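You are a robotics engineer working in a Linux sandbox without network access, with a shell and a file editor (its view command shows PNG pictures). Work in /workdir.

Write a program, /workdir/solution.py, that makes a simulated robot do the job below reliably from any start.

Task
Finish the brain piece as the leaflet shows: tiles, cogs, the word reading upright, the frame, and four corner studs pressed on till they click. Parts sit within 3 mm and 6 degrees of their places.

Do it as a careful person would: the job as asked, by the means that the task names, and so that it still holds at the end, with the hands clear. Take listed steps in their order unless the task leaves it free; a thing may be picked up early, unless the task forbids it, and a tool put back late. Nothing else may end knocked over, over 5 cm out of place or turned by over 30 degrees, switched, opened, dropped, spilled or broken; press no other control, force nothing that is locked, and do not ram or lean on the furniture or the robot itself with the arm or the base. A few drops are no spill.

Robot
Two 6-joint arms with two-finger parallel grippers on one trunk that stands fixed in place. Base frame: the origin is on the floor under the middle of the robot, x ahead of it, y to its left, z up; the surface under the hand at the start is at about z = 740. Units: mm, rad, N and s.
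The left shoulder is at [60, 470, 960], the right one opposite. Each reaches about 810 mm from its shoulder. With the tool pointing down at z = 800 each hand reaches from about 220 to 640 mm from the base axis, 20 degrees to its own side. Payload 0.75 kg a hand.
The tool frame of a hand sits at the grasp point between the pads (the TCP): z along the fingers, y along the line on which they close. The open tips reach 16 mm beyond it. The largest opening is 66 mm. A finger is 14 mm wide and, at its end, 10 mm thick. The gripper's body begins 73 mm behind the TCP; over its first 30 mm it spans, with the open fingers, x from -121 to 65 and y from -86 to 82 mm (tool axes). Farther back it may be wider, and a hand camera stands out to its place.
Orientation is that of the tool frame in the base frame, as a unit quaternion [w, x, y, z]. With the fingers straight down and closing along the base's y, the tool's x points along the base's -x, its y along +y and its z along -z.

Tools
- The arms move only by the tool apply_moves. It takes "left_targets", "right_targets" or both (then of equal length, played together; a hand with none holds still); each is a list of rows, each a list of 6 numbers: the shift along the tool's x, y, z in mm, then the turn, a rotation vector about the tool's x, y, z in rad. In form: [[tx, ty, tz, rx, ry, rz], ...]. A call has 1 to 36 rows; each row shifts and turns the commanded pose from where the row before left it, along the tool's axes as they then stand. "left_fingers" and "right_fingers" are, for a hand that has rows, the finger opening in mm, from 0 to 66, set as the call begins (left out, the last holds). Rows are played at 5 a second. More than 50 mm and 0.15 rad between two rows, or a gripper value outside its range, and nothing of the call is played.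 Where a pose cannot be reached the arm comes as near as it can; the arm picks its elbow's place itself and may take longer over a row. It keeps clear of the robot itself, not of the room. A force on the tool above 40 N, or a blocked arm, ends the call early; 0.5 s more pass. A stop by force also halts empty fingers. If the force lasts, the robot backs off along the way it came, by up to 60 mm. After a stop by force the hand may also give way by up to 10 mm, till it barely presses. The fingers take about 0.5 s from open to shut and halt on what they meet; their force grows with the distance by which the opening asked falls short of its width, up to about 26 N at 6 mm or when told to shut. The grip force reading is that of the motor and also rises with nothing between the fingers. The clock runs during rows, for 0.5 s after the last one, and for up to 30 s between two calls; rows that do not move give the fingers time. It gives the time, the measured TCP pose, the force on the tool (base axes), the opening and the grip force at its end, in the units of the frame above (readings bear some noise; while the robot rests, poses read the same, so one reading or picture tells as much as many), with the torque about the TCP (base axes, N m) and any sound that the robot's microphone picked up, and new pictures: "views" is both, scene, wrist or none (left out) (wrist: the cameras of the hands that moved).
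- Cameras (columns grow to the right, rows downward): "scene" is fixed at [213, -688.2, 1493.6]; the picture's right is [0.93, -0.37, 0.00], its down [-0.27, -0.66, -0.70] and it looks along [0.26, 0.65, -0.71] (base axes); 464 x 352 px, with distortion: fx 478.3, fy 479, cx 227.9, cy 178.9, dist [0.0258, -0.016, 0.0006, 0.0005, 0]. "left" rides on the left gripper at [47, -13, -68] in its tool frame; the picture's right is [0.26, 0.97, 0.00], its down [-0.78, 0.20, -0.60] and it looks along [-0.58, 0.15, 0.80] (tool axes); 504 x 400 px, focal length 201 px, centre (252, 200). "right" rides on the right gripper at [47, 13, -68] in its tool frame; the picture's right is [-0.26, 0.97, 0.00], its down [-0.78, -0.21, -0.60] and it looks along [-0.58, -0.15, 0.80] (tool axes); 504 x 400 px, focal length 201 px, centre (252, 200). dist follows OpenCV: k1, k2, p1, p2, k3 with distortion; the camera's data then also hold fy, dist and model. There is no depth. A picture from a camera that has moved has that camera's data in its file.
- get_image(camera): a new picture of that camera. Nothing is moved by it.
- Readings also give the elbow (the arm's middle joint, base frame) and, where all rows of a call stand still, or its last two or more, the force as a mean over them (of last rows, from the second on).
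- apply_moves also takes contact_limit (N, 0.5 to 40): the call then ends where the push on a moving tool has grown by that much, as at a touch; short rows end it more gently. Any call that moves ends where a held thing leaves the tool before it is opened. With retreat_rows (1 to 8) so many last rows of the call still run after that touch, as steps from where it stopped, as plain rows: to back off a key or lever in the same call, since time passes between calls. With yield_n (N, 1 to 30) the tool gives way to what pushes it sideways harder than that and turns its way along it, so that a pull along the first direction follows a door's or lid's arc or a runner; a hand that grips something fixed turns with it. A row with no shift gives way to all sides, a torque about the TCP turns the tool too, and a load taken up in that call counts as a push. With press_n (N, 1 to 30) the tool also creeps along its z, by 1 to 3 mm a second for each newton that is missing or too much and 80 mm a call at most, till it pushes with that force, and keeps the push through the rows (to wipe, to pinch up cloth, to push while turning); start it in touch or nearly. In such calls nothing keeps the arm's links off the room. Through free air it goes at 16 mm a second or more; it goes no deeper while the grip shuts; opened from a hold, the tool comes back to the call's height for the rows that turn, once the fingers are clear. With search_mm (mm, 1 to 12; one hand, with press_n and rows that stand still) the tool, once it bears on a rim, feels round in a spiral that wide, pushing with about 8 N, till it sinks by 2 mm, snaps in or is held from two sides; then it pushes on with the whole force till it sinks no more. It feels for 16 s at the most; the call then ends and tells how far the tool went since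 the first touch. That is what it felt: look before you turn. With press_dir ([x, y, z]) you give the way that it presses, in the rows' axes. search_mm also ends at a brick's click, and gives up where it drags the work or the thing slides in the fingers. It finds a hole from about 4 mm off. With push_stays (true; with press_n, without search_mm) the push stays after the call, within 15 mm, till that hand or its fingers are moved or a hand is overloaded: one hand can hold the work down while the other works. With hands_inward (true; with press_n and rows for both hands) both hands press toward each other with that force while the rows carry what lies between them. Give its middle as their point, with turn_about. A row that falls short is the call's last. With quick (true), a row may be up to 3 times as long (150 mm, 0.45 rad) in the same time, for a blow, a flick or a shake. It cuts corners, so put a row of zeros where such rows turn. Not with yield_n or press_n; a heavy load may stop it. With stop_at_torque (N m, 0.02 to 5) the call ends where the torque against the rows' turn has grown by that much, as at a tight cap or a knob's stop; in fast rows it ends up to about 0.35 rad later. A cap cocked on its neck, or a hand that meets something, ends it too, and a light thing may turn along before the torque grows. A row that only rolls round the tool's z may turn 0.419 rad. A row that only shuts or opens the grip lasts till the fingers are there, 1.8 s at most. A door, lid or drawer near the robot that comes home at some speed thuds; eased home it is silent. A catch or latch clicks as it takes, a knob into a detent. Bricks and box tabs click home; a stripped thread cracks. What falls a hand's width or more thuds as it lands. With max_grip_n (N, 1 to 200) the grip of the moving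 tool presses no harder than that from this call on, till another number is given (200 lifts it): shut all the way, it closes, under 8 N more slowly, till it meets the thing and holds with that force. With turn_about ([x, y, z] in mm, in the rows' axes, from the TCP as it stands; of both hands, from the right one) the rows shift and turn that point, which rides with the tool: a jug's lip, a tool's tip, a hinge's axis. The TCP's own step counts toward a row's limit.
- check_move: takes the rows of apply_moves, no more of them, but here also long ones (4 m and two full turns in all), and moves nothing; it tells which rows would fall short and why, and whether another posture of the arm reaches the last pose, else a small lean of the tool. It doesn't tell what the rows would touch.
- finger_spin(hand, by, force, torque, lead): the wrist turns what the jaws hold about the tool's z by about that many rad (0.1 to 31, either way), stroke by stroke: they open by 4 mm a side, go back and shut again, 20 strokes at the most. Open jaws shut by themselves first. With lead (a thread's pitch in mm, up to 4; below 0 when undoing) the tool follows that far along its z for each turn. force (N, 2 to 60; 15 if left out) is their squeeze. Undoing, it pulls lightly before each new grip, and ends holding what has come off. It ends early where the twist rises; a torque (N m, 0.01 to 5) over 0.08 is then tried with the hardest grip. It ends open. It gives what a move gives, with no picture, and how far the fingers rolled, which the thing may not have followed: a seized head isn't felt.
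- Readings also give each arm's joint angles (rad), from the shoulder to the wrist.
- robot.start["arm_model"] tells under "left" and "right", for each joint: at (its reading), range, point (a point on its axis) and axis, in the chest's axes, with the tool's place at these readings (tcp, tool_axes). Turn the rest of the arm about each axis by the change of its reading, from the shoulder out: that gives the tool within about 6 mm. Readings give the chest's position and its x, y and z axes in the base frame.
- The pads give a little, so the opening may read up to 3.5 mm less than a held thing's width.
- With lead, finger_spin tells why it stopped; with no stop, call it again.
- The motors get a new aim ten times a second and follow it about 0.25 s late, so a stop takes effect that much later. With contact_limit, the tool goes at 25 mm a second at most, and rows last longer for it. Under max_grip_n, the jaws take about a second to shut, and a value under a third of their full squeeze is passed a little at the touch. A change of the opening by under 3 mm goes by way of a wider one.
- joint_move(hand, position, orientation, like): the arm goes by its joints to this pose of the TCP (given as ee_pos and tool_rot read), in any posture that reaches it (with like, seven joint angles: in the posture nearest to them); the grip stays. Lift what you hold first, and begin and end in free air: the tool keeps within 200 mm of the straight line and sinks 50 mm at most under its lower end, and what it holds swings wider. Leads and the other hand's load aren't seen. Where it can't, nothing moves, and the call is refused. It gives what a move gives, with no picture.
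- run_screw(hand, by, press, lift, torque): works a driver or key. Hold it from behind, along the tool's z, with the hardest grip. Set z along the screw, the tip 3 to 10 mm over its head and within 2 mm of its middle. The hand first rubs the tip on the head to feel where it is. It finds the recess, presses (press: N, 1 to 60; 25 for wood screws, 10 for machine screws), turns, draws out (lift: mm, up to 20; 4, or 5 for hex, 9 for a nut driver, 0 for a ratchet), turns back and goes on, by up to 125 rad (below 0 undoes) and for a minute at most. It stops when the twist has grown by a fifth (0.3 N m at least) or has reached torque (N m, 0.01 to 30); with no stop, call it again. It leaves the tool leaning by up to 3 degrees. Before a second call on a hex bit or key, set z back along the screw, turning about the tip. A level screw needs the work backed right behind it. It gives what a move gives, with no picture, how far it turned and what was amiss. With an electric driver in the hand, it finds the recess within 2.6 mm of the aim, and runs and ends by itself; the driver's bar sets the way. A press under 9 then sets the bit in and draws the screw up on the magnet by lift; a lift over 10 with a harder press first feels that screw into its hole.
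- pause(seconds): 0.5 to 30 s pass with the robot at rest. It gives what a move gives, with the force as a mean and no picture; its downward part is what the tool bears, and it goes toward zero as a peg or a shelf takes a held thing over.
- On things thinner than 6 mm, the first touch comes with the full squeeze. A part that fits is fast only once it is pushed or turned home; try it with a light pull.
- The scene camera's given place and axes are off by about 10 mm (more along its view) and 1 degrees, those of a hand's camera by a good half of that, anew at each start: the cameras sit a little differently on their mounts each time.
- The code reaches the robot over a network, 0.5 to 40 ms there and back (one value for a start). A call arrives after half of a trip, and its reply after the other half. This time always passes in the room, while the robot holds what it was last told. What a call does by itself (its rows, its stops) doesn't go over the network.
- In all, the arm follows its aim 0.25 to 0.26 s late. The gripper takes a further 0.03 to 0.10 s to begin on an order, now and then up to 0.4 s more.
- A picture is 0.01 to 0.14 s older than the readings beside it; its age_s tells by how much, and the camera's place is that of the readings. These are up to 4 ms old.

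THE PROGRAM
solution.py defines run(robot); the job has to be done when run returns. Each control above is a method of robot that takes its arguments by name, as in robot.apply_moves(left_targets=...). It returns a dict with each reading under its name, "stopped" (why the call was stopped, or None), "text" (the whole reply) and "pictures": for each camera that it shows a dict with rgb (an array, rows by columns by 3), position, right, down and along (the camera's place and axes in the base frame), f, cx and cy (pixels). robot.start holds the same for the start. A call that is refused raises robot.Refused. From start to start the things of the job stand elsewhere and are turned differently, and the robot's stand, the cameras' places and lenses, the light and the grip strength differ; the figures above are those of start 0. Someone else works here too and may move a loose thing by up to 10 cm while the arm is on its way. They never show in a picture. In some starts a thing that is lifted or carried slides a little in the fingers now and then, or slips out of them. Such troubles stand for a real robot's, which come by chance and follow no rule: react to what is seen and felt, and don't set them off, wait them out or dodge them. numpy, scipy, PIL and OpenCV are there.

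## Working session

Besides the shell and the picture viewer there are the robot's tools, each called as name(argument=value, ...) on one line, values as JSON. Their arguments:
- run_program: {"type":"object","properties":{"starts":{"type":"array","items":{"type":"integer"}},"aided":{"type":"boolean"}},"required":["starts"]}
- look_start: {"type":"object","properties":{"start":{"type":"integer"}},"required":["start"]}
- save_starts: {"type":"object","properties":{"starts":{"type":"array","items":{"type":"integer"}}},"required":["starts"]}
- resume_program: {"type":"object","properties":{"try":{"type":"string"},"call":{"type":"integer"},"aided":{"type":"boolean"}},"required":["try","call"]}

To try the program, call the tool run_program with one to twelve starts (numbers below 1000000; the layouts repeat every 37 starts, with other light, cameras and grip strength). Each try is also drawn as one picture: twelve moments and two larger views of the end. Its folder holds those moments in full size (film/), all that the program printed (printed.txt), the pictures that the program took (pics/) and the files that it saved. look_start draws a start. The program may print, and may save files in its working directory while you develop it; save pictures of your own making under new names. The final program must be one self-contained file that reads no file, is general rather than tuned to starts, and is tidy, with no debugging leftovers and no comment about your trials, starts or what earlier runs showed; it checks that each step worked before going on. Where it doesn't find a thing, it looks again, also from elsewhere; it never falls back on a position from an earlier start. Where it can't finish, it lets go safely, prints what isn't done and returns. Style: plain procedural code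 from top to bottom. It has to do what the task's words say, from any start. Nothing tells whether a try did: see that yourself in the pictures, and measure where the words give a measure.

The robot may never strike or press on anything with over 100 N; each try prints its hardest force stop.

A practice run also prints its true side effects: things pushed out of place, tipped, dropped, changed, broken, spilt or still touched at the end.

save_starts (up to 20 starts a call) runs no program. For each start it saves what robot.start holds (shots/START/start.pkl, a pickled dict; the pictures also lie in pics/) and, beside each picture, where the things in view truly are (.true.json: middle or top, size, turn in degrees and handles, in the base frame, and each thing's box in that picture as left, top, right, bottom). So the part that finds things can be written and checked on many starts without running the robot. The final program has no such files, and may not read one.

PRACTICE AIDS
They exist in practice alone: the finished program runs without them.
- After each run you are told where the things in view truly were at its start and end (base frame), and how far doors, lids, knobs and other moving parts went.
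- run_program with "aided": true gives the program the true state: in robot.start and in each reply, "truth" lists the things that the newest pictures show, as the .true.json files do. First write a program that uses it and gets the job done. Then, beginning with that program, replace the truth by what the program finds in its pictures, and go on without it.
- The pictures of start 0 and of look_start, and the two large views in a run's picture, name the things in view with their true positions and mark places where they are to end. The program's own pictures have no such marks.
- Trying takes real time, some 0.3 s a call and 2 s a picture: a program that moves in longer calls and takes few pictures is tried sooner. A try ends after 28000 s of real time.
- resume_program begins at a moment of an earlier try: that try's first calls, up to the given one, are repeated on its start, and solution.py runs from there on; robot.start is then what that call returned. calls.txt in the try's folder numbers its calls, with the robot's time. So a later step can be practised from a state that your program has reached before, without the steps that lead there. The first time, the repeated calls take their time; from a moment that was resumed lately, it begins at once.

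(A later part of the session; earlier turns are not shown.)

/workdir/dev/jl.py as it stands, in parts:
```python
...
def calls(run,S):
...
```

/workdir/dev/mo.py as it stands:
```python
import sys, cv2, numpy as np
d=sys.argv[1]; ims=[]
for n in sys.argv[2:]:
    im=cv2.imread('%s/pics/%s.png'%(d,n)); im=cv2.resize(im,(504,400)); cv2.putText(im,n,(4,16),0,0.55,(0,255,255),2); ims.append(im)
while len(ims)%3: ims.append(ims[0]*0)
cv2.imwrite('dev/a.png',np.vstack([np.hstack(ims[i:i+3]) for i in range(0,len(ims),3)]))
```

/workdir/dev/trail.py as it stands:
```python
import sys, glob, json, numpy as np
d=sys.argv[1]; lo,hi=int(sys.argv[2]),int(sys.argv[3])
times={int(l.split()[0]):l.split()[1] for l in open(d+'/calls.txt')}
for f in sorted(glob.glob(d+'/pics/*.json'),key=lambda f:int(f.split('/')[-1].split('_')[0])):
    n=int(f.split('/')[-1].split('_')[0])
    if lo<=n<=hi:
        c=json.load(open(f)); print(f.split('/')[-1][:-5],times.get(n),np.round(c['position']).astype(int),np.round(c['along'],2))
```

```bash
cd /workdir && cat > dev/end045.txt <<E
3024;466 -102 764 -90;509 -140 761 0;443 -142 761 90;419 -56 765 167;462 -48 765 -169;409 -124 758 -90;466 -14 765 0;378 -103 765 -90;465 -191 765 180;554 -102 765 -90;554 -191 782 0;555 -15 782 0;379 -14 782 0;378 -190 782 0
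3025;455 50 764 -90;498 12 761 180;432 10 761 90;409 97 765 -167;451 105 765 69;397 29 758 -90;455 138 765 0;367 51 765 -90;455 -39 765 0;543 49 765 -90;543 -39 782 0;368 138 782 0;367 -38 782 0;544 137 782 0
3026;392 -3 764 94;347 32 761 -177;413 40 761 4;442 -46 765 -138;400 -57 765 -146;449 23 758 93;397 -91 765 -176;480 3 765 93;387 85 765 -177;304 -9 765 94;299 80 782 0;474 91 782 0;485 -85 782 0;310 -96 782 0
3027;360 -60 764 -3;399 -19 761 -93;399 -85 761 -93;311 -105 765 125;305 -61 765 -123;379 -119 758 -2;271 -56 765 -93;364 28 765 177;447 -64 765 -93;355 -148 765 -3;276 32 782 0;452 24 782 0;443 -152 782 0;268 -143 782 0
3028;391 -137 764 -1;429 -94 761 89;431 -160 761 178;343 -183 765 -106;336 -140 765 78;411 -195 758 -1;303 -135 765 -91;392 -48 765 -1;479 -138 765 -91;389 -225 765 179;301 -223 782 0;304 -47 782 0;480 -50 782 0;477 -226 782 0
3029;460 -52 764 -90;503 -90 761 0;437 -92 761 -180;413 -5 765 -167;456 3 765 31;403 -74 758 -90;460 36 765 0;372 -52 765 -90;460 -141 765 0;548 -52 765 90;548 36 782 0;372 36 782 0;548 -140 782 0;372 -140 782 0
3030;407 0 764 -90;449 -37 761 180;383 -41 761 90;360 46 765 -141;403 55 765 71;349 -22 758 -90;406 88 765 0;318 -1 765 -90;406 -89 765 180;494 -1 765 -90;319 88 782 0;495 87 782 0;494 -89 782 0;318 -88 782 0
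3031;455 -49 764 -90;498 -87 761 90;432 -89 761 -180;408 -2 765 -141;451 6 765 -90;398 -70 758 -90;455 -137 765 0;367 -48 765 -90;455 39 765 -180;543 -49 765 -90;543 39 782 0;367 39 782 0;367 -137 782 0;543 -137 782 0
3032;447 -134 764 176;406 -174 761 176;407 -108 761 176;497 -90 765 -82;502 -134 765 175;428 -75 758 177;359 -128 765 -94;441 -222 765 176;534 -140 765 -94;453 -46 765 176;352 -216 782 0;365 -40 782 0;541 -53 782 0;528 -228 782 0
3033;412 -3 764 -88;456 -39 761 92;390 -44 761 -88;363 42 765 -89;406 52 765 -89;355 -27 758 -87;409 85 765 2;324 -6 765 -88;415 -91 765 2;500 0 765 -88;497 88 782 0;322 82 782 0;503 -88 782 0;327 -94 782 0
3034;460 -47 764 -89;504 -84 761 -179;437 -88 761 1;412 -1 765 -166;455 8 765 -49;403 -70 758 -89;459 42 765 1;549 -45 765 -89;462 -135 765 1;372 -49 765 91;371 40 782 0;547 43 782 0;550 -133 782 0;374 -136 782 0
3035;464 -47 764 -90;507 -85 761 90;441 -87 761 0;417 0 765 -90;460 8 765 150;406 -68 758 -91;464 41 765 0;376 -46 765 -90;463 -135 765 0;553 -48 765 90;552 -135 782 0;377 42 782 0;376 -134 782 0;553 41 782 0
E
python3 dev/judge.py dev/end045.txt
python3 - <<'E'
import re
for s in (3025,3032,3033):
    L=[l.split() for l in open(f'runs/045_start{s}/calls.txt')]
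    print(s, len(L), set(tuple(l[3:]) for l in L))
E
python3 dev/trail.py runs/045_start3025 0 900 | grep left | cut -c1-110 | head -150
```

```text
3024 parts 13 worst xy 1.4 mm, z 0 mm, turn 1.0 deg OK
3025 parts 13 worst xy 1.4 mm, z 0 mm, turn 1.0 deg OK
3026 parts 13 worst xy 1.6 mm, z 0 mm, turn 1.0 deg OK
3027 parts 13 worst xy 1.3 mm, z 0 mm, turn 1.0 deg OK
3028 parts 13 worst xy 1.7 mm, z 0 mm, turn 2.1 deg OK
3029 parts 13 worst xy 1.1 mm, z 0 mm, turn 1.0 deg OK
3030 parts 13 worst xy 1.4 mm, z 0 mm, turn 1.0 deg OK
3031 parts 13 worst xy 1.4 mm, z 0 mm, turn 0.4 deg OK
3032 parts 13 worst xy 1.6 mm, z 0 mm, turn 1.0 deg OK
3033 parts 13 worst xy 1.0 mm, z 0 mm, turn 1.0 deg OK
3034 parts 13 worst xy 1.2 mm, z 0 mm, turn 0.1 deg OK
3035 parts 13 worst xy 1.4 mm, z 0 mm, turn 1.0 deg OK
3025 687 {('joint_move',), ('apply_moves',)}
3032 615 {('joint_move',), ('apply_moves',)}
3033 589 {('joint_move',), ('apply_moves',)}
000_left None [ 311  204 1100] [ 0.57  0.16 -0.81]
006_left 12.4 [ 276  311 1026] [ 0.44  0.22 -0.87]
007_left 15.2 [ 290  183 1023] [ 0.5  -0.17 -0.85]
009_left 20.9 [372  80 998] [ 0.33 -0.62 -0.72]
010_left 23.7 [347  61 965] [ 0.66  0.09 -0.75]
012_left 29.2 [398  53 994] [ 0.84  0.08 -0.53]
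013_left 33.9 [ 458  244 1016] [ 0.75 -0.19 -0.64]
014_left 36.9 [ 434  363 1014] [ 0.56  0.42 -0.71]
029_left 91.5 [430 130 977] [ 0.22 -0.69 -0.69]
031_left 97.3 [378  99 976] [ 0.62 -0.4  -0.68]
032_left 100.9 [358  41 980] [ 0.75  0.07 -0.66]
043_left 115.0 [317  82 895] [ 0.46 -0.42 -0.78]
044_left 118.0 [239  37 894] [ 0.46 -0.42 -0.78]
046_left 119.5 [240  48 874] [ 0.74 -0.12 -0.67]
047_left 120.2 [237  48 842] [ 0.74 -0.13 -0.66]
058_left 130.7 [239  50 854] [ 0.74 -0.14 -0.66]
059_left 134.1 [410  59 868] [ 0.19 -0.69 -0.7 ]
061_left 140.6 [410  60 869] [ 0.18 -0.71 -0.69]
074_left 181.8 [411  58 839] [ 0.18 -0.7  -0.69]
078_left 192.4 [416  62 903] [ 0.59 -0.45 -0.67]
079_left 195.2 [345   6 904] [ 0.59 -0.45 -0.67]
081_left 200.9 [580 345 891] [ 0.79 -0.05 -0.61]
082_left 203.6 [556 260 890] [ 0.8  -0.05 -0.6 ]
083_left 206.8 [577 340 871] [ 0.7  -0.47 -0.55]
085_left 215.4 [577 340 841] [ 0.69 -0.47 -0.55]
086_left 217.3 [584 347 891] [ 0.8  -0.04 -0.6 ]
087_left 220.0 [558 259 890] [ 0.8  -0.05 -0.6 ]
091_left 223.9 [ 266  300 1019] [ 0.53  0.14 -0.83]
092_left 224.6 [ 285  173 1016] [ 0.51 -0.29 -0.81]
093_left 225.3 [378  66 993] [ 0.21 -0.7  -0.69]
094_left 226.1 [336  52 956] [ 0.72 -0.07 -0.7 ]
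096_left 227.9 [390  46 986] [ 0.87 -0.12 -0.47]
097_left 229.6 [ 456  238 1010] [ 0.73 -0.35 -0.59]
098_left 234.9 [ 424  355 1008] [ 0.69  0.31 -0.66]
110_left 246.1 [556 391 894] [ 0.74  0.02 -0.67]
112_left 250.1 [536 304 893] [ 0.74  0.02 -0.67]
113_left 251.9 [530 335 867] [ 0.83  0.16 -0.53]
114_left 253.8 [530 336 840] [ 0.84  0.15 -0.52]
124_left 279.1 [528 334 850] [ 0.84  0.15 -0.52]
125_left 279.8 [475  78 856] [ 0.18 -0.8  -0.57]
126_left 280.6 [476  79 859] [ 0.19 -0.81 -0.55]
138_left 296.1 [475  78 830] [ 0.19 -0.81 -0.56]
140_left 297.5 [476  77 826] [ 0.19 -0.81 -0.56]
144_left 300.6 [462  80 890] [ 0.69 -0.48 -0.54]
145_left 301.4 [395  18 890] [ 0.69 -0.49 -0.53]
189_left 357.1 [449 140 922] [ 0.56 -0.27 -0.78]
190_left 357.8 [386  74 921] [ 0.56 -0.27 -0.78]
191_left 358.5 [563 275 902] [ 0.78 -0.15 -0.6 ]
192_left 359.4 [526 191 902] [ 0.78 -0.16 -0.6 ]
193_left 360.3 [564 251 874] [ 0.62 -0.4  -0.67]
194_left 361.4 [565 251 845] [ 0.62 -0.4  -0.68]
206_left 382.2 [563 251 853] [ 0.61 -0.4  -0.68]
207_left 382.9 [346 109 878] [ 0.71 -0.25 -0.66]
221_left 404.9 [347 108 845] [ 0.7  -0.24 -0.68]
227_left 410.2 [347 108 837] [ 0.7  -0.24 -0.67]
231_left 413.1 [408 131 927] [ 0.54 -0.31 -0.78]
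232_left 414.8 [340  71 925] [ 0.54 -0.31 -0.78]
233_left 416.5 [545 184 903] [ 0.79 -0.31 -0.53]
235_left 425.2 [495 108 901] [ 0.79 -0.31 -0.53]
236_left 426.0 [525 108 873] [ 0.8   0.04 -0.59]
237_left 426.8 [525 108 844] [ 0.81  0.04 -0.59]
254_left 450.2 [525 113 880] [ 0.81  0.01 -0.59]
256_left 456.6 [539 183 898] [ 0.79 -0.3  -0.54]
257_left 457.4 [489 108 902] [ 0.79 -0.31 -0.53]
258_left 458.1 [610 121 896] [-0.34 -0.1  -0.94]
259_left 458.8 [611 121 872] [-0.33 -0.1  -0.94]
271_left 476.0 [611 121 883] [-0.34 -0.1  -0.94]
273_left 477.4 [369   7 878] [ 0.39  0.17 -0.9 ]
286_left 487.4 [369   8 849] [ 0.39  0.17 -0.91]
290_left 492.8 [392  72 924] [ 0.55 -0.41 -0.73]
291_left 493.5 [319  18 926] [ 0.55 -0.42 -0.73]
292_left 494.5 [489 272 989] [ 0.06 -0.59 -0.81]
293_left 495.3 [401 294 993] [ 0.07 -0.59 -0.8 ]
294_left 496.4 [363 258 887] [ 0.63  0.04 -0.78]
295_left 498.3 [364 258 855] [ 0.63  0.05 -0.78]
306_left 522.6 [364 259 870] [ 0.63  0.05 -0.78]
307_left 523.4 [534 145 898] [-0.54 -0.15 -0.83]
318_left 553.5 [535 143 864] [-0.55 -0.13 -0.83]
329_left 584.2 [536 142 847] [-0.55 -0.13 -0.83]
333_left 596.9 [538 142 847] [-0.55 -0.14 -0.83]
337_left 606.6 [479 178 993] [ 0.24 -0.61 -0.75]
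338_left 607.3 [389 173 996] [ 0.25 -0.62 -0.74]
339_left 608.1 [373 505 980] [ 0.24  0.51 -0.83]
341_left 609.5 [442 443 979] [ 0.24  0.51 -0.83]
342_left 610.2 [401 475 892] [ 0.14  0.19 -0.97]
343_left 611.0 [401 475 860] [ 0.14  0.2  -0.97]
352_left 627.1 [402 474 874] [ 0.14  0.2  -0.97]
353_left 627.9 [406 299 910] [ 0.23 -0.02 -0.97]
355_left 629.3 [379 345 987] [ 0.69  0.06 -0.72]
356_left 630.0 [363 255 982] [ 0.69  0.06 -0.73]
360_left 633.1 [ 260  297 1012] [ 0.42  0.35 -0.84]
361_left 634.0 [ 264  167 1009] [ 0.59 -0.05 -0.81]
362_left 634.7 [336  67 987] [ 0.5  -0.54 -0.68]
363_left 635.7 [324  40 952] [ 0.67  0.24 -0.7 ]
364_left 638.7 [378  27 985] [ 0.84  0.26 -0.48]
365_left 639.4 [ 433  221 1004] [ 0.81 -0.01 -0.59]
366_left 640.4 [ 424  347 1001] [ 0.49  0.56 -0.66]
377_left 651.1 [375 390 985] [ 0.44  0.45 -0.78]
378_left 651.8 [419 312 984] [ 0.44  0.45 -0.78]
379_left 652.7 [319 446 874] [ 0.68 -0.4  -0.61]
380_left 653.5 [318 446 843] [ 0.69 -0.39 -0.61]
390_left 681.0 [318 445 858] [ 0.69 -0.39 -0.61]
391_left 681.8 [330 -58 877] [ 0.77  0.16 -0.62]
392_left 682.5 [329 -58 889] [ 0.78  0.16 -0.6 ]
394_left 684.0 [329 -57 888] [ 0.79  0.16 -0.59]
396_left 685.4 [329 -59 875] [ 0.8   0.15 -0.58]
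408_left 707.8 [332 -60 855] [ 0.8   0.15 -0.58]
411_left 710.0 [332 -59 850] [ 0.8   0.14 -0.59]
416_left 719.5 [332 -59 845] [ 0.8   0.15 -0.59]
425_left 726.1 [332 -60 830] [ 0.79  0.15 -0.59]
489_left 830.3 [336  90 991] [ 0.68 -0.11 -0.72]
490_left 831.0 [297   8 991] [ 0.68 -0.11 -0.72]
533_left 896.1 [461 117 974] [ 0.82 -0.21 -0.53]
534_left 896.9 [420  36 974] [ 0.82 -0.21 -0.53]
535_left 897.6 [304 250 896] [ 0.53 -0.31 -0.78]
536_left 898.3 [237 188 896] [ 0.53 -0.32 -0.78]
537_left 899.0 [312 121 835] [-0.13  0.96 -0.26]
538_left 899.8 [312 119 806] [-0.13  0.96 -0.27]
547_left 910.2 [310 122 816] [-0.13  0.96 -0.26]
548_left 911.0 [372 180 865] [ 0.04  0.22 -0.98]
558_left 924.2 [365 228 903] [ 0.56 -0.27 -0.79]
559_left 928.3 [305 162 904] [ 0.56 -0.27 -0.78]
560_left 929.1 [292 128 842] [ 0.77  0.58 -0.25]
561_left 933.0 [292 128 812] [ 0.77  0.58 -0.25]
570_left 944.1 [293 130 825] [ 0.77  0.58 -0.25]
571_left 944.9 [350 178 863] [ 0.23  0.01 -0.97]
579_left 956.0 [365 226 908] [ 0.56 -0.27 -0.78]
581_left 957.4 [303 162 906] [ 0.56 -0.28 -0.78]
582_left 958.5 [320 207 880] [ 0.59 -0.35 -0.73]
583_left 960.5 [319 207 848] [ 0.59 -0.35 -0.73]
592_left 979.1 [321 206 862] [ 0.59 -0.35 -0.73]
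593_left 979.9 [318 158 889] [ 0.6  -0.35 -0.72]
605_left 993.6 [320 158 859] [ 0.59 -0.34 -0.73]
609_left 996.5 [372 172 927] [ 0.54 -0.31 -0.79]
610_left 997.4 [306 111 927] [ 0.54 -0.31 -0.78]
641_left 1043.5 [258  39 866] [ 0.51 -0.54 -0.67]
642_left 1044.2 [257  38 837] [ 0.51 -0.54 -0.67]
651_left 1063.3 [256  39 847] [ 0.51 -0.53 -0.68]
652_left 1065.2 [514 185 885] [ 0.37 -0.63 -0.69]
664_left 1085.8 [513 182 857] [ 0.36 -0.62 -0.7 ]
669_left 1089.7 [518 185 921] [ 0.7  -0.25 -0.67]
670_left 1090.4 [466 110 922] [ 0.7  -0.26 -0.67]
706_left None [454 419 902] [ 0.62  0.06 -0.78]
707_left None [435 328 902] [ 0.62  0.05 -0.78]
708_left None [519 452 845] [-0.54 -0.75 -0.37]
709_left None [520 452 816] [-0.55 -0.75 -0.37]
718_left None [520 452 826] [-0.55 -0.75 -0.37]
719_left None [468   3 851] [ 0.77 -0.55 -0.33]
730_left None [470   2 828] [ 0.77 -0.55 -0.32]
```

View /workdir/runs/045_start3025/film.png

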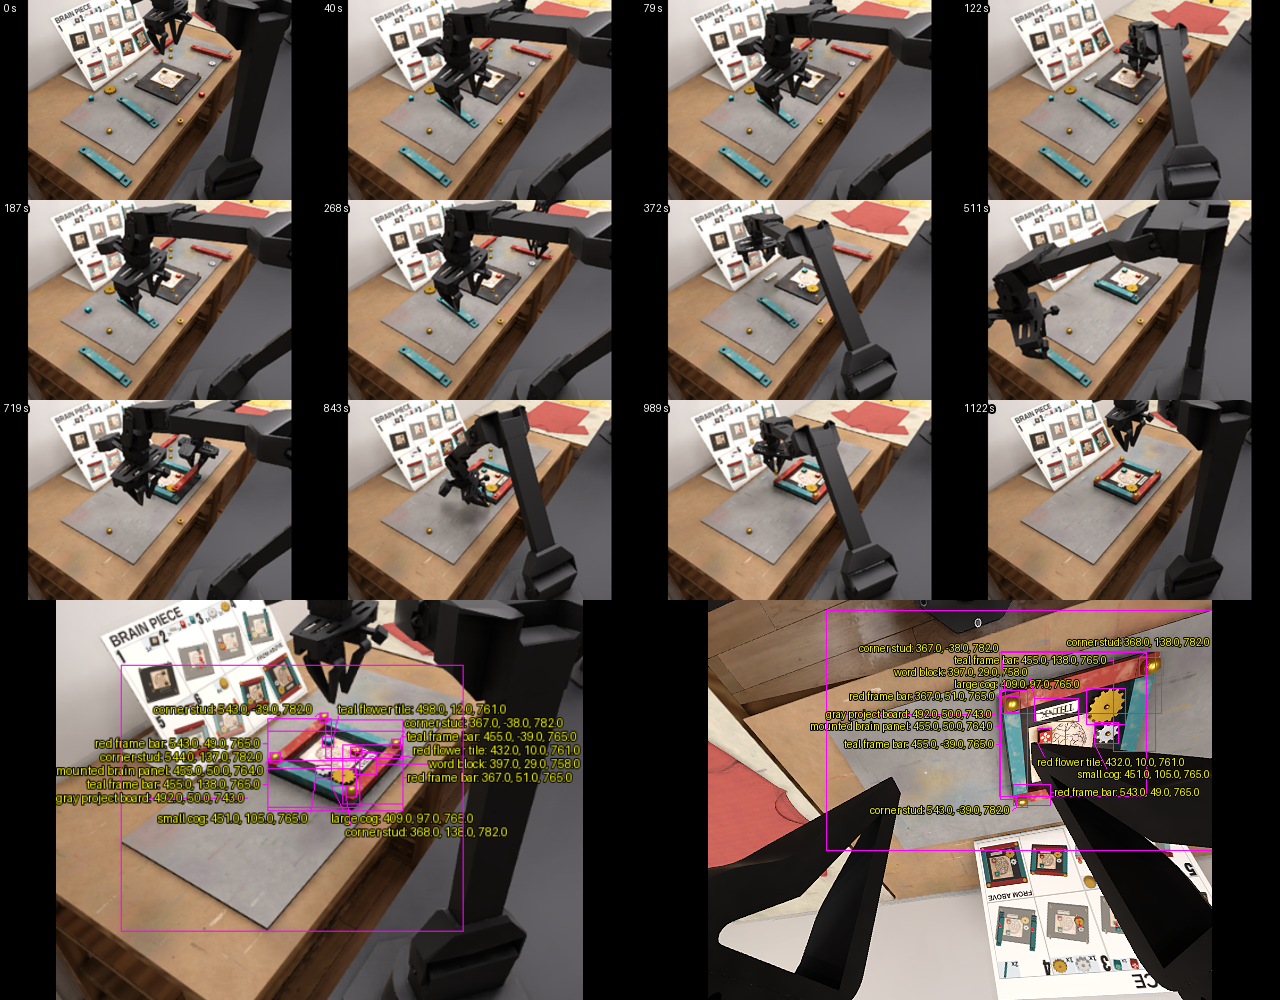

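```bash
cd /workdir && python3 dev/mo.py runs/045_start3025 237_left 254_left 256_left 391_left 392_left 396_left 408_left 416_left 425_left; sed -n 236,262p runs/045_start3025/calls.txt | tr '\n' ';'; echo; sed -n 405,435p runs/045_start3025/calls.txt | tr '\n' ';'; python3 dev/trail.py runs/045_start3033 0 900 | grep left | cut -c1-110 | head -130 | tail -115
```

```text
236 426.0 s apply_moves;237 426.8 s apply_moves;238 427.5 s apply_moves;239 428.2 s apply_moves;240 429.0 s apply_moves;241 429.7 s apply_moves;242 430.4 s apply_moves;243 431.2 s apply_moves;244 431.9 s apply_moves;245 432.6 s apply_moves;246 433.4 s apply_moves;247 434.1 s apply_moves;248 435.0 s apply_moves;249 436.6 s apply_moves;250 438.6 s apply_moves;251 442.4 s apply_moves;252 444.3 s apply_moves;253 448.3 s apply_moves;254 450.2 s apply_moves;255 455.0 s apply_moves;256 456.6 s apply_moves;257 457.4 s apply_moves;258 458.1 s apply_moves;259 458.8 s apply_moves;260 459.7 s apply_moves;261 460.4 s apply_moves;262 461.2 s apply_moves;
405 705.6 s apply_moves;406 706.3 s apply_moves;407 707.0 s apply_moves;408 707.8 s apply_moves;409 708.5 s apply_moves;410 709.2 s apply_moves;411 710.0 s apply_moves;412 710.7 s apply_moves;413 711.8 s apply_moves;414 713.3 s apply_moves;415 718.6 s apply_moves;416 719.5 s apply_moves;417 720.2 s apply_moves;418 721.0 s apply_moves;419 721.7 s apply_moves;420 722.4 s apply_moves;421 723.1 s apply_moves;422 723.9 s apply_moves;423 724.6 s apply_moves;424 725.4 s apply_moves;425 726.1 s apply_moves;426 727.0 s apply_moves;427 727.8 s apply_moves;428 728.5 s apply_moves;429 729.3 s apply_moves;430 730.0 s apply_moves;431 730.9 s apply_moves;432 733.9 s apply_moves;433 734.7 s apply_moves;434 735.5 s apply_moves;435 736.4 s apply_moves;000_left None [ 228   76 1144]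 [ 0.57  0.16 -0.8 ]
006_left 13.1 [ 275  313 1026] [ 0.44  0.23 -0.87]
007_left 15.9 [ 289  184 1023] [ 0.5  -0.17 -0.85]
009_left 21.6 [372  80 999] [ 0.32 -0.62 -0.72]
010_left 24.4 [345  62 965] [ 0.66  0.09 -0.75]
012_left 29.9 [399  54 995] [ 0.84  0.08 -0.53]
013_left 34.6 [ 458  245 1016] [ 0.75 -0.18 -0.64]
014_left 37.6 [ 433  365 1014] [ 0.56  0.43 -0.71]
029_left 94.9 [392  88 982] [ 0.09 -0.74 -0.67]
031_left 100.0 [338  65 981] [ 0.52 -0.51 -0.68]
032_left 101.5 [310  10 985] [ 0.72 -0.06 -0.7 ]
082_left 171.3 [516 225 901] [ 0.63 -0.25 -0.74]
084_left 172.8 [468 149 898] [ 0.63 -0.24 -0.74]
085_left 173.6 [462 186 867] [ 0.82 -0.11 -0.56]
086_left 174.3 [463 187 842] [ 0.83 -0.13 -0.54]
098_left 195.3 [461 187 852] [ 0.83 -0.13 -0.54]
099_left 197.3 [429  33 863] [ 0.15 -0.83 -0.55]
101_left 202.4 [429  33 863] [ 0.15 -0.84 -0.53]
114_left 219.7 [429  32 835] [ 0.14 -0.83 -0.53]
116_left 224.5 [429  32 830] [ 0.15 -0.83 -0.53]
127_left 232.9 [420 173 908] [ 0.53 -0.32 -0.79]
129_left 234.6 [357 107 909] [ 0.52 -0.32 -0.79]
130_left 235.5 [382 163 881] [ 0.4  -0.47 -0.79]
131_left 236.2 [383 162 852] [ 0.4  -0.47 -0.78]
142_left 255.5 [383 162 863] [ 0.4  -0.47 -0.79]
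143_left 257.1 [357  78 890] [ 0.48 -0.37 -0.8 ]
157_left 272.5 [358  78 856] [ 0.47 -0.36 -0.8 ]
162_left 276.3 [358  76 848] [ 0.48 -0.36 -0.8 ]
167_left 280.4 [404  94 923] [ 0.47 -0.39 -0.79]
168_left 281.2 [333  39 922] [ 0.46 -0.39 -0.79]
169_left 281.9 [294 212 918] [ 0.47 -0.4  -0.78]
170_left 282.7 [220 157 917] [ 0.46 -0.4  -0.79]
171_left 283.6 [244 198 882] [ 0.51 -0.39 -0.77]
173_left 285.6 [245 196 852] [ 0.51 -0.39 -0.77]
183_left 306.6 [244 196 867] [ 0.51 -0.39 -0.77]
184_left 307.3 [305  59 885] [ 0.59 -0.21 -0.78]
197_left 322.1 [305  58 855] [ 0.58 -0.21 -0.79]
202_left 325.9 [305  57 848] [ 0.58 -0.2  -0.79]
207_left 332.0 [362  85 932] [ 0.44 -0.42 -0.79]
208_left 335.2 [288  35 928] [ 0.44 -0.42 -0.8 ]
209_left 337.2 [508 140 906] [ 0.72 -0.43 -0.54]
210_left 342.5 [451  71 905] [ 0.72 -0.43 -0.54]
211_left 344.5 [515 128 872] [ 0.37 -0.76 -0.52]
213_left 359.0 [514 127 838] [ 0.38 -0.76 -0.52]
223_left 367.7 [514 126 852] [ 0.38 -0.77 -0.52]
224_left 375.8 [327  47 858] [ 0.16 -0.83 -0.53]
239_left 388.9 [326  44 827] [ 0.16 -0.83 -0.54]
242_left 391.3 [341  38 923] [ 0.47 -0.58 -0.67]
243_left 392.1 [262  -6 926] [ 0.46 -0.57 -0.68]
245_left 393.6 [614 387 956] [ 0.29 -0.84 -0.46]
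246_left 394.3 [524 374 958] [ 0.29 -0.84 -0.45]
247_left 395.3 [520 235 892] [ 0.51  0.21 -0.83]
249_left 399.1 [520 235 862] [ 0.51  0.21 -0.83]
259_left 425.3 [522 235 873] [ 0.51  0.21 -0.83]
261_left 427.7 [487  98 902] [-0.58 -0.16 -0.8 ]
276_left 450.9 [488  98 868] [-0.59 -0.16 -0.79]
284_left 456.9 [488  97 853] [-0.59 -0.16 -0.79]
289_left 460.9 [488  96 848] [-0.59 -0.16 -0.79]
293_left 463.9 [437 131 995] [ 0.1  -0.68 -0.73]
294_left 464.6 [346 136 999] [ 0.11 -0.68 -0.72]
295_left 465.6 [324 428 984] [ 0.53  0.3  -0.8 ]
296_left 468.6 [349 343 984] [ 0.52  0.29 -0.8 ]
297_left 469.3 [457 311 859] [-0.71  0.53 -0.46]
299_left 470.9 [457 312 830] [-0.72  0.52 -0.46]
308_left 479.6 [461 310 850] [-0.71  0.52 -0.47]
309_left 480.5 [ 259 -100  867] [ 0.89  0.13 -0.44]
310_left 481.6 [ 256 -102  877] [ 0.91  0.14 -0.39]
311_left 483.6 [ 258 -104  881] [ 0.92  0.11 -0.38]
312_left 484.5 [ 258 -104  878] [ 0.91  0.13 -0.39]
327_left 512.9 [ 258 -103  840] [ 0.91  0.13 -0.4 ]
335_left 524.2 [ 260 -105  831] [ 0.9   0.13 -0.41]
343_left 530.2 [ 261 -107  822] [ 0.9   0.13 -0.41]
349_left 535.3 [ 261 -108  820] [ 0.9   0.13 -0.41]
498_left 742.7 [466 286 899] [ 0.58 -0.17 -0.8 ]
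499_left 743.9 [422 204 903] [ 0.58 -0.17 -0.8 ]
500_left 745.6 [427 255 879] [ 0.57 -0.18 -0.8 ]
501_left 750.1 [429 254 850] [ 0.58 -0.19 -0.79]
511_left 757.7 [431 255 866] [ 0.58 -0.19 -0.79]
512_left 758.4 [317 126 894] [-0.   -0.62 -0.79]
524_left 782.8 [317 123 865] [-0.01 -0.61 -0.79]
528_left 786.7 [332 119 930] [ 0.43 -0.43 -0.79]
529_left 787.5 [255  69 933] [ 0.43 -0.43 -0.79]
537_left 798.0 [281 -74 860] [ 0.35 -0.81 -0.47]
538_left 798.8 [283 -77 836] [ 0.36 -0.81 -0.46]
549_left 808.0 [282 -76 840] [ 0.36 -0.8  -0.47]
550_left 808.9 [433 127 871] [ 0.74 -0.5  -0.46]
562_left 835.1 [434 126 840] [ 0.73 -0.49 -0.47]
568_left 848.3 [477 145 924] [ 0.63 -0.38 -0.68]
569_left 852.0 [419  77 926] [ 0.63 -0.38 -0.68]
```

View /workdir/dev/a.png

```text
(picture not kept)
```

```bash
cd /workdir && grep -n "^def " solution.py | sed 's/def //' | tr '\n' ' ' | cut -c1-9000; cat dev/build.sh; ls src
```

```text
21:pose(rot=np.eye(3), place=(0, 0, 0)): 28:inverse(frame): 32:carry(frame, points): 36:shift(x, y, z): 40:twist(step): 45:untwist(frame): 49:rot_x(a): 53:rot_y(a): 57:rot_z(a): 61:level(x, y, z, yaw): 65:yaw_of(frame): 69:tilt_of(frame): 73:wrap(angle, period=2 * np.pi): 77:unit(vectors): 81:tool_rot(heading, lean): 86:heading_of(tool): 90:frame_shift_matrix(frame): 113:shoulder(hand): 117:azimuth(hand, place): 122:forward(hand, joints, longer=(0, 0)): 131:wrist_of(hand, tools): 135:wrist_reach(hand, tools): 139:backward(hand, tools): 154:true_tool(hand, joints, errors): 165:camera_mount(hand, errors): 169:joints_for(job, hand, tool): 178:tool_now(job, hand): 182:read_pose(reply, hand): 188:take_readings(job, reply): 198:reset_aim(job, hand): 214:send(job, hand, aims, opening=None, look=False, **options): 244:follow(job, hand, path, rest=2, **options): 262:glide(hand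, start, end, stride=35.0): 281:move(job, hand, tools, stride=35.0, **options): 301:joint_slopes(job, hand, point): 308:joint_torques(job, hand): 314:torques_for(job, hand, point, force): 319:push_of(job, hand): 324:turn_joints(job, hand, steps, **options): 330:bear(job, hand, torques, parts=(1,)): 336:fine_step(job, hand, point, offset, yaw): 343:remaining(job, hand, carried, goal): 349:lower(job, hand, carried, goal, stride, free=0.0, slant=np.zeros(2)): 374:feel(job, hand, carried, goal, aside, swing): 399:box_corners(low, high): 404:ring(centre, radius, z, count, start=0.0): 409:rectangle(centre, half_u, half_v, z): 414:turned(centre, profile, count=24): 419:solid(corners): 424:moved_solid(frame, planes): 429:edge(start, end, face, other, tint, spacing): 438:outline(corners, tint, spacing=2.0, face=UP): 444:body_edges(corners, tint, spacing=2.0): 458:shape(samples, bodies): 465:joined(things): 475:panel_shape(): 494:finger_corners(width, side): 501:finger_solids(width): 505:finger_shape(width): 528:block_shape(size, tint): 533:cog_shape(teeth, root, tip): 541:bar_shape(tint, tab_low, tab_high): 552:stud_shape(): 559:mark(drawing, z, face): 567:flower_mark(petals, radius): 575:hole_mark(): 581:word_mark(): 593:part_kinds(): 614:developed(arm, raw): 620:make_view(job, hand, picture): 631:view_tool(job, view): 635:view_camera(job, view): 639:project(view, points): 643:in_picture(view, points, margin=3): 648:hidden(eye, points, solids, margin=0.0): 661:ramp(value, low, high): 665:likeness(rgb, tint): 677:visible_edges(view, model, frame, blocks, margin): 697:edge_strength(view, edges, reach): 718:find_edges(view, edges, reach): 731:overall_match(matches, along): 738:fit_shape(model, frame, sights, expected, stiffness, reaches): 777:held_to(spread): 781:sight_of(job, view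, others=(), margin=1.0): 791:edge_votes(model, frame, shifts, sight, gradients): 804:locate(model, frames, shifts, sights, stiffness, tries=3): 818:shift_grid(reach, step, heights=(0,)): 823:mark_match(kind, frame, sights): 839:is_printed(kind): 843:print_match(kind, frame, sights): 849:worth(kind, fit, sights): 854:by_print(kind, fit, starts, sights, stiffness): 871:map_grid(cell): 876:table_map(job, view, z, cell, others=(), slant=2.1): 894:match_pattern(flat, valid, cell, pattern, size, yaws): 916:panel_pattern(u, v): 926:spot_panel(job, view, yaws): 935:measure_fingers(job, hand, views): 954:calibration_misses(job, hand, errors, panel): 963:calibrate(job, rounds=2): 987:track_panel(job, view, start, spread, reaches, others=()): 994:add_key(job, view, fit): 1013:mirrored(hand, x, y, z, heading, lean): 1017:start_job(robot): 1029:learn_arm(job, hand, views): 1045:panel_views(job, hand): 1057:survey(job, hand): 1070:in_frame(frame, x, y): 1076:balance_colours(job, hand, views): 1088:evidence_maps(job, views, z, others=()): 1115:scan(evidence, depth, reach, yaws, inside, outside, coarse=1): 1135:box_depth(half_u, half_v): 1139:peak(score, yaws, z): 1144:find_furniture(job, views): 1159:board_depth(job, x, y): 1163:table_depth(job, x, y): 1168:ground_at(job, x, y): 1174:built(job): 1179:shift_panel(job, frame): 1187:middle_of(thing): 1191:footprint(kind, frame): 1198:detect(job, views): 1238:about_middle(kind, rot): 1244:ways_to_lie(thing): 1257:gap_under(job, kind, frame, slack=0.0): 1263:likely_poses(job, thing, rots, tilts): 1271:credit(job, kind, fit, sights): 1286:marked_side(kind, frame, sights): 1299:slope_under(job, thing): 1308:slid_poses(frame): 1314:steep_tilts(thing): 1321:recognise(job, thing, views): 1377:obstacles(job, skip=None): 1385:varied(job, costs):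 1390:height_maps(job, skip=None): 1409:look_up(heights, points): 1414:hand_points(widths, gap): 1422:carry_all(frames, points): 1426:within_limits(hand, tools, reach): 1434:tool_costs(world, hand, tools, widths, gap): 1451:resting_frame(thing): 1458:grasp_table(kind, rest, rough=False, fetch=False): 1499:grasp_costs(world, hand, frame, table, gap, wanted=True): 1508:free_spots(world, kind): 1524:plan_entry(hand, table, choice, like, put, final): 1529:plan_transfer(world, thing, goal, table, picks): 1564:tipped_by(rest, heading, turn): 1569:tipping_costs(kind, rest, table, turn): 1579:righting_costs(kind, rest, table, hand): 1586:onward_cost(world, kind, frame): 1599:plan_set_down(job, world, thing, rest, table, picks, turns): 1629:plan_hand_over(job, world, thing, rest, table, picks): 1653:easiest_approach(job, world, place, table, rolls): 1662:far_off(thing): 1666:plan_move(job, thing, place): 1699:raised(frame, height): 1703:straightened(tool, part): 1708:route_to(job, hand, tool, load, drop): 1727:travel(job, hand, tool, load=(), drop=0, **options): 1743:park(job, hand): 1750:viewpoints(job, thing): 1773:look_at(job, thing): 1782:inspect(job, thing): 1791:still_there(job, thing, view): 1807:holding(job, hand): 1811:held_pose(job, hold): 1815:tooth_turns(kind): 1821:measure_held(job, hold, view): 1848:let_go(job, hand, opening): 1855:pick(job, thing, plan): 1887:load_of(hold): 1892:fallen(job, hold): 1898:set_down(job, hold, tool): 1912:hand_over(job, hold, plan): 1937:put_aside(job, hold): 1955:measure_panel(job, views, hold=None, fewest=12): 1979:find_panel(job, views, hold=None): 1991:nearest_turn(kind, goal, frame): 1997:lift_of(kind, frame, goal): 2003:in_reach(hand, tool): 2009:goal_of(job, hold, place): 2014:peek(job, hold, tool): 2028:hover(job, hold, place, toward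): 2050:look_closely(job, hold): 2061:sink(job, hold, place, height, enough): 2079:grip_higher(job, hold): 2092:press_home(job, hold, forces): 2101:insert(job, hold, place, toward): 2125:measure_seat(job, thing, goal, views): 2146:check_seat(job, thing, place): 2159:first_look(job): 2182:look_again(job): 2198:take_from_list(job, name, goal): 2206:hemmed_in(job, thing): 2215:make_room(job): 2227:do_step(job, name, place): 2262:run(robot): 
#!/bin/bash
# usage: build.sh [extra files...]  -> solution.py with debug wrapper ; build.sh final -> clean file
cd /workdir; cat src/*.py | grep -v '#DBG' > dev/final.py; (cat src/*.py; echo 'note = snap = keep = checkpoint = lambda *a: None; CALLS = [0]') > dev/core.py
if [ "$1" = final ]; then cp dev/final.py solution.py; else cat src/*.py dev/wrap.py "$@" > solution.py; fi
python3 -m py_compile solution.py dev/core.py
10_geometry.py
20_arm.py
30_shapes.py
35_parts.py
40_fit.py
50_calib.py
55_survey.py
60_detect.py
65_recognise.py
70_plan.py
75_hand.py
90_main.py
```

```bash
cd /workdir && sed -n 195,395p solution.py; sed -n 1845,1935p solution.py; cat dev/wrap.py
```

```text
        job["clicked"] = heard.rfind("snap") > heard.rfind("pop")


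def reset_aim(job, hand):
    """Gives the arm an aim that is known exactly, a little above where it stands."""
    robot, here = job["robot"], read_pose(job["reply"], hand)
    x, y, z, w = Rotation.from_matrix(here[:3, :3]).as_quat().tolist()
    for offset in ((0, 0, 12), (0, 15 * SIDE[hand], 15), (15, 30 * SIDE[hand], 30)):
        aim = shift(*offset) @ here
        try:
            reply = robot.joint_move(hand=hand, position=aim[:3, 3].tolist(), orientation=[w, x, y, z],
                                     like=job["reply"][hand + "_joint angles"])
        except robot.Refused:
            continue
        take_readings(job, reply)
        job[hand].update(aim=aim, astray=False)
        break


def send(job, hand, aims, opening=None, look=False, **options):
    """Plays a list of aims as rows; a look returns the hand camera's view at their end."""
    arm, rows = job[hand], [] if aims else [[0.0] * 6] * 2
    for target in aims:
        step = untwist(inverse(arm["aim"]) @ target)
        pieces = int(max(np.linalg.norm(step[:3]) / 48, np.linalg.norm(step[3:]) / 0.145)) + 1
        for left in range(pieces, 0, -1):
            row = untwist(inverse(arm["aim"]) @ target) / left
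            rows.append([float(value) for value in row])
            arm["aim"] = arm["aim"] @ twist(row)
    if opening is not None:
        options[hand + "_fingers"] = float(np.clip(opening, 0, 66))
    for first in range(0, len(rows), 36):
        last = first + 36 >= len(rows)
        reply = job["robot"].apply_moves(**{hand + "_targets": rows[first:first + 36]}, **options,
                                         views="wrist" if look and last else "none")
        take_readings(job, reply)
        arm["astray"] |= "out of reach" in reply["text"]
        if reply["stopped"]:
            print("The", hand, "arm was stopped:", reply["stopped"])
            arm["aim"] = read_pose(reply, hand)
            if "measured one" not in reply["text"]:
                reset_aim(job, hand)
            break
    if look:
        if hand not in reply["pictures"]:
            reply = job["robot"].get_image(camera=hand)
        return make_view(job, hand, reply["pictures"][hand])


def follow(job, hand, path, rest=2, **options):
    """Moves through joint readings, aiming past each by the dead band of the way that the joint turns."""
    arm = job[hand]
    band, before, aims = arm["band"], arm["joints"], []
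    way = np.zeros(6)
    for joints in path:
        way = np.where(abs(joints - before) > 3e-4, np.sign(joints - before), way)
        offset = band.mean(0) + way * (band[1] - band[0]) / 2
        aims.append(forward(hand, joints + offset))
        before = joints
    view = send(job, hand, aims + aims[-1:] * rest, **options)
    short = path[-1] - arm["joints"]
    arm["astray"] |= abs(short[:2]).max() > 0.025 or abs(short).max() > 0.06
    if not (job["reply"]["stopped"] or arm["astray"]):
        band += 0.3 * short * [1 - 0.7 * (way > 0), 1 - 0.7 * (way < 0)]
    return view


def glide(hand, start, end, stride=35.0):
    """Tool poses along a straight line, turning the way round that the wrist allows."""
    headings = [wrap(heading_of(tool) - azimuth(hand, tool[:3, 3])) + azimuth(hand, tool[:3, 3])
                for tool in (start, end)]
    first, last = (rot_z(-heading) @ tool[:3, :3] for heading, tool in zip(headings, (start, end)))
    tip = Rotation.from_matrix(first.T @ last).as_rotvec()
    turn = np.hypot(headings[1] - headings[0], np.linalg.norm(tip))
    count = int(max(np.linalg.norm(end[:3, 3] - start[:3, 3]) / stride, turn / 0.125)) + 1
    tools, most = [], max(wrist_reach(hand, start), wrist_reach(hand, end), EASY_REACH)
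    for part in np.arange(1, count + 1) / count:
        rot = rot_z(headings[0] + part * (headings[1] - headings[0])) @ first @ cv2.Rodrigues(part * tip)[0]
        tool = pose(rot, start[:3, 3] + part * (end[:3, 3] - start[:3, 3]))
        excess = wrist_reach(hand, tool) - most
        if excess > 0 and part < 1:
            tool[:2, 3] -= excess * unit(wrist_of(hand, tool)[:2])
        tools.append(tool)
    return tools


def move(job, hand, tools, stride=35.0, **options):
    """Moves the tool in straight lines through true poses, slowing down at each."""
    path, start = [job[hand]["joints"]], tool_now(job, hand)
    for tool in tools:
        path += [joints_for(job, hand, step) for step in glide(hand, start, tool, stride)]
        if abs(path[-1] - path[-2]).max() > 0.012:
            path[-1:] = [path[-2] + part * (path[-1] - path[-2]) for part in (0.6, 0.9, 1)]
        start = tool
    return follow(job, hand, path[1:], **options)


# ---------------------------------------------------------------- fine motion

# Fine motion uses the joints with little play: swing, shoulder, wrist pitch and the hand's own turn.
STEERED = [0, 1, 4, 5]
PLAY = np.array([2.5, 0, 0, 0, 5, 5]) * 1e-3
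LEAST_REVERSAL = np.array([0.4, 0, 0, 0, 3, 1.5]) * 1e-3
TOUCH, LIGHT_PUSH = 2.0, 3.0


def joint_slopes(job, hand, point):
    """How a point of the tool shifts, and how the tool turns, as each joint turns."""
    tool, *others = (forward(hand, job[hand]["joints"] + step) for step in np.vstack([np.zeros(6), 1e-5 * np.eye(6)]))
    return np.array([np.r_[carry(other, point) - carry(tool, point), untwist(other @ inverse(tool))[3:]]
                     for other in others]).T / 1e-5


def joint_torques(job, hand):
    """What each motor bears beyond the arm's own weight, in N m."""
    slopes, reply = joint_slopes(job, hand, -HAND_LENGTH * UP), job["reply"]
    return -np.r_[slopes[:3, :3].T @ reply[hand + "_force"] / 1000, slopes[3:, 3:].T @ reply[hand + "_moment"]]


def torques_for(job, hand, point, force):
    """The torques with which a point of the tool presses straight down."""
    return -force * joint_slopes(job, hand, point)[2] / 1000 + np.eye(6)[1] * job[hand]["drag"]


def push_of(job, hand):
    """How hard the tool presses down, in N beyond the shoulder's friction."""
    return (joint_torques(job, hand)[1] - job[hand]["drag"]) / -joint_slopes(job, hand, np.zeros(3))[2, 1] * 1000


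def turn_joints(job, hand, steps, **options):
    """Aims at each of these offsets from the joints' present aims."""
    aim = backward(hand, job[hand]["aim"])
    return send(job, hand, [forward(hand, aim + step) for step in steps], **options)


def bear(job, hand, torques, parts=(1,)):
    """Changes the aim so that the arm's middle joints bear these torques."""
    step = (torques - joint_torques(job, hand)) / STIFFNESS * [0, 1, 1, 1, 1, 0]
    turn_joints(job, hand, [part * step for part in parts])


def fine_step(job, hand, point, offset, yaw):
    """The change of aim that shifts a point of the tool and turns it about the vertical."""
    step = -0.5 * joint_torques(job, hand) / STIFFNESS
    step[STEERED] = np.linalg.solve(joint_slopes(job, hand, point)[[0, 1, 2, 5]][:, STEERED], np.r_[offset, yaw])
    return step


def remaining(job, hand, carried, goal):
    """The shift and the turn about the vertical that would take a frame on the tool to its goal."""
    now = tool_now(job, hand) @ carried
    return goal[:3, 3] - now[:3, 3], untwist(goal @ inverse(now))[5]


def lower(job, hand, carried, goal, stride, free=0.0, slant=np.zeros(2)):
    """Lowers a frame that rides with the tool to a goal in short steps; returns the height that is left.

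    It is steered onto a line through the goal while it is higher than free, and stops where it touches.
    """
    arm, way, heights = job[hand], np.array([0, 1, 0, 0, -1, 0]), [np.inf] * 4
    for _ in range(30):
        miss, yaw = remaining(job, hand, carried, goal)
        height, aside, push = -miss[2], miss[:2] - slant * miss[2], push_of(job, hand)
        if height < 0.7 or push > TOUCH + 2 * (height > free + 6) or np.linalg.norm(aside) > 15:
            break
        heights.append(height)
        if heights[-5] - height < 1.2:
            arm["astray"] = True
            break
        if height > free + 4:
            arm["drag"] += 0.15 * np.clip(joint_torques(job, hand)[1] - arm["drag"], -0.4, 0.8)
        down, gain = min(stride, height + 0.3, max((height - free) / 2.5, 2.2)), 0.6 * (height > free + 0.3)
        step = fine_step(job, hand, carried[:3, 3], np.r_[gain * aside - slant * down, -down], gain * yaw)
        step[(step * way < 0) & (abs(step) < LEAST_REVERSAL)] = 0
        before, way = way, np.where(step == 0, way, np.sign(step))
        turn_joints(job, hand, [step + (way - before) * PLAY / 2])
    return height


def feel(job, hand, carried, goal, aside, swing):
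    """Rubs a frame lightly to and fro over its goal, while it drifts to a line that lies aside of it."""
    miss, yaw = remaining(job, hand, carried, goal)
    point, across = carried[:3, 3], rot_z(job[hand]["joints"][0])[:, 1]
    drift = fine_step(job, hand, point, (miss + aside * across) * [1, 1, 0], yaw)
    drift[1] = (torques_for(job, hand, point, LIGHT_PUSH) - joint_torques(job, hand))[1] / STIFFNESS[1]
    beats = np.arange(1, 13)
    steps = np.outer(beats / 12, drift)
    steps[:, 4] += swing * np.sin(beats * np.pi / 2)
    steps[:, 5] += swing * np.sin(beats * np.pi / 3) * 0.7
    turn_joints(job, hand, steps)
# ---------------------------------------------------------------- shapes

TABLE_Z, BOARD_Z, PANEL_Z = 740.0, 746.0, 756.0
PAPER_Z, POCKET_Z, SLOT_Z, COLLAR_Z, POST_Z, POST_AT = 4.5, -3.1, -5.3, 5.0, 25.2, 88.0
POCKETS = {"red tile": (40.4, -24.0), "teal tile": (37.3, 42.2)}
AXLES = {"small cog": (-55.0, -4.0), "large cog": (-47.0, -47.0)}
SLOT = (22.0, -58.0)
CORNERS = [(u * POST_AT, v * POST_AT) for u in (-1, 1) for v in (-1, 1)]
ROUND = 24
EDGE_FIELDS = ("point", "along", "face", "other", "tint", "sharp")
# What an edge looks like from its inside: any change, lighter, darker or of a colour.
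    return seen


def let_go(job, hand, opening):
    """Opens the fingers and draws them up along their pads."""
    send(job, hand, [], opening=opening)
    tool = tool_now(job, hand)
    move(job, hand, [shift(*35 * unit(UP - tool[2, 1] * tool[:3, 1])) @ tool], stride=12)


def pick(job, thing, plan):
    """Takes a part; returns how it is held, or None with the hand empty and clear of it."""
    hand, grasp, kind = plan["hand"], plan["grasp"], thing["kind"]
    up = (thing["pose"] @ resting_frame(thing))[:3, 2]
    above, opening = shift(*20 * up), min(plan["width"] + 2 * plan["gap"], 66)
    view = travel(job, hand, raised(above @ thing["pose"] @ grasp, 30), opening=66, look=True)
    if not still_there(job, thing, view):
        return None
    view = move(job, hand, [above @ thing["pose"] @ grasp], opening=opening, look=True)
    if not still_there(job, thing, view):
        return None
    tool = thing["pose"] @ grasp
    for _ in range(2):
        lower(job, hand, shift(*TIP), tool @ shift(*TIP), 4.5, 0, up[:2] / up[2])
        bear(job, hand, np.zeros(6))
        left = -remaining(job, hand, shift(*TIP), tool @ shift(*TIP))[0][2]
        if left < 2.2:
            break
    if left < 4:
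        send(job, hand, [], opening=0)
    if left >= 4 or job["clicked"] or not holding(job, hand) or job[hand]["width"] > plan["width"] + 3:
        let_go(job, hand, opening)
        return None
    hold = {"hand": hand, "kind": kind, "pose": inverse(tool_now(job, hand)) @ thing["pose"], "origin": tool,
            "panel": job["panel"]}
    hold["pose"][1, 3] -= carry(hold["pose"] @ grasp, TIP)[1]
    measure_held(job, hold, move(job, hand, [raised(above @ tool, 15)], look=True))
    return hold


# ---------------------------------------------------------------- putting down

def load_of(hold):
    half = hold["kind"]["size"] / 2
    return carry(hold["pose"], list(product(np.linspace(-half[0], half[0], 9), (-half[1], half[1]), (0, 2 * half[2]))))


def fallen(job, hold):
    """The part that has slipped from the fingers, as it may lie below them."""
    frame = held_pose(job, hold)
    return {"kind": hold["kind"], "pose": level(*frame[:2, 3], ground_at(job, *frame[:2, 3]), yaw_of(frame))}


def set_down(job, hold, tool):
    """Puts the held part on the ground; returns it as it should now lie."""
    hand, kind = hold["hand"], hold["kind"]
    view = holding(job, hand) and travel(job, hand, raised(tool, 20), load_of(hold), 20, look=True)
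    if not holding(job, hand):
        return fallen(job, hold)
    measure_held(job, hold, view)
    corners = np.vstack([carry(tool @ hold["pose"], kind["corners"]), carry(tool, hand_points(job[hand]["width"], 5))])
    lower(job, hand, np.eye(4), raised(tool, (ground_at(job, *corners[:, :2].T) - corners[:, 2]).max() - 1), 6, 1)
    thing = {"kind": kind, "pose": held_pose(job, hold), "laid": True}
    let_go(job, hand, min(job[hand]["width"] + 11, 66))
    return thing


def hand_over(job, hold, plan):
    """Passes the held part to the other hand, which sets it down; returns it as it should now lie."""
    giver, onward = hold["hand"], plan["onward"]
    taker, tool = onward["hand"], hold["origin"]
    view = holding(job, giver) and travel(job, giver, plan["put"], load_of(hold), look=True)
    if not holding(job, giver):
        return fallen(job, hold)
    measure_held(job, hold, view)
    thing = {"kind": hold["kind"], "pose": held_pose(job, hold)}
    view = move(job, taker, [thing["pose"] @ onward["grasp"] @ shift(0, 0, -45)], opening=66, look=True)
    if still_there(job, thing, view):
        move(job, taker, [thing["pose"] @ onward["grasp"]], stride=10)
        send(job, taker, [], opening=0)
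    empty = giver if abs(job[taker]["width"] - onward["width"]) < 5 else taker
    if empty == giver:
        hold, tool = dict(hold, hand=taker, pose=inverse(tool_now(job, taker)) @ thing["pose"]), onward["put"]
        hold["pose"][1, 3] -= carry(hold["pose"] @ onward["grasp"], TIP)[1]
    send(job, empty, [], opening=66)
    move(job, empty, [tool_now(job, empty) @ shift(0, 0, -60), mirrored(empty, *REST)])
    reset_aim(job, empty)
    job[empty]["parked"] = True
    job["setbacks"] += empty == taker
    return set_down(job, hold, tool)



# ======== dev wrapper
import pickle, time, os
ONLY = range(13)
CALLS = [0, 0.0, time.time()]
class Logged:
    def __init__(s, robot):
        s.r = robot; s.start = robot.start; s.Refused = robot.Refused; s.f = open('log.pkl', 'wb')
    def __getattr__(s, name):
        def call(**a):
            r = getattr(s.r, name)(**a); CALLS[0] += 1; CALLS[1] = r.get('time', CALLS[1])
            pickle.dump((name, a, {k: v for k, v in r.items() if k != 'pictures'}), s.f); s.f.flush()
            return r
        return call
np.set_printoptions(suppress=True, linewidth=200, precision=2)
def note(*a):
    with open('notes.txt', 'a') as f: print('%d|%.0f|%.0f' % (CALLS[0], CALLS[1], time.time() - CALLS[2]), *a, file=f)
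def snap(job, tag, view, items, others=()):
    name = lambda m: m.get('name', 'panel')
    with open('snaps.pkl', 'ab') as f:
        pickle.dump(dict(call=CALLS[0], tag=tag, view={k: v for k, v in view.items() if k != 'rgb'}, items=[(p, name(m)) for p, m in items], others=[(p, name(m)) for p, m in others],
                         errors={h: job[h]['errors'] for h in HANDS}, balance=job[view['hand']]['balance'], softness=job[view['hand']]['softness'], panel=job['panel']), f)
def checkpoint(job, number):
    pickle.dump({k: v for k, v in job.items() if k not in ('robot', 'reply')}, open('job%d.pkl' % number, 'wb'))
def keep(name, obj):
    pickle.dump(obj, open(name, 'wb'))
```

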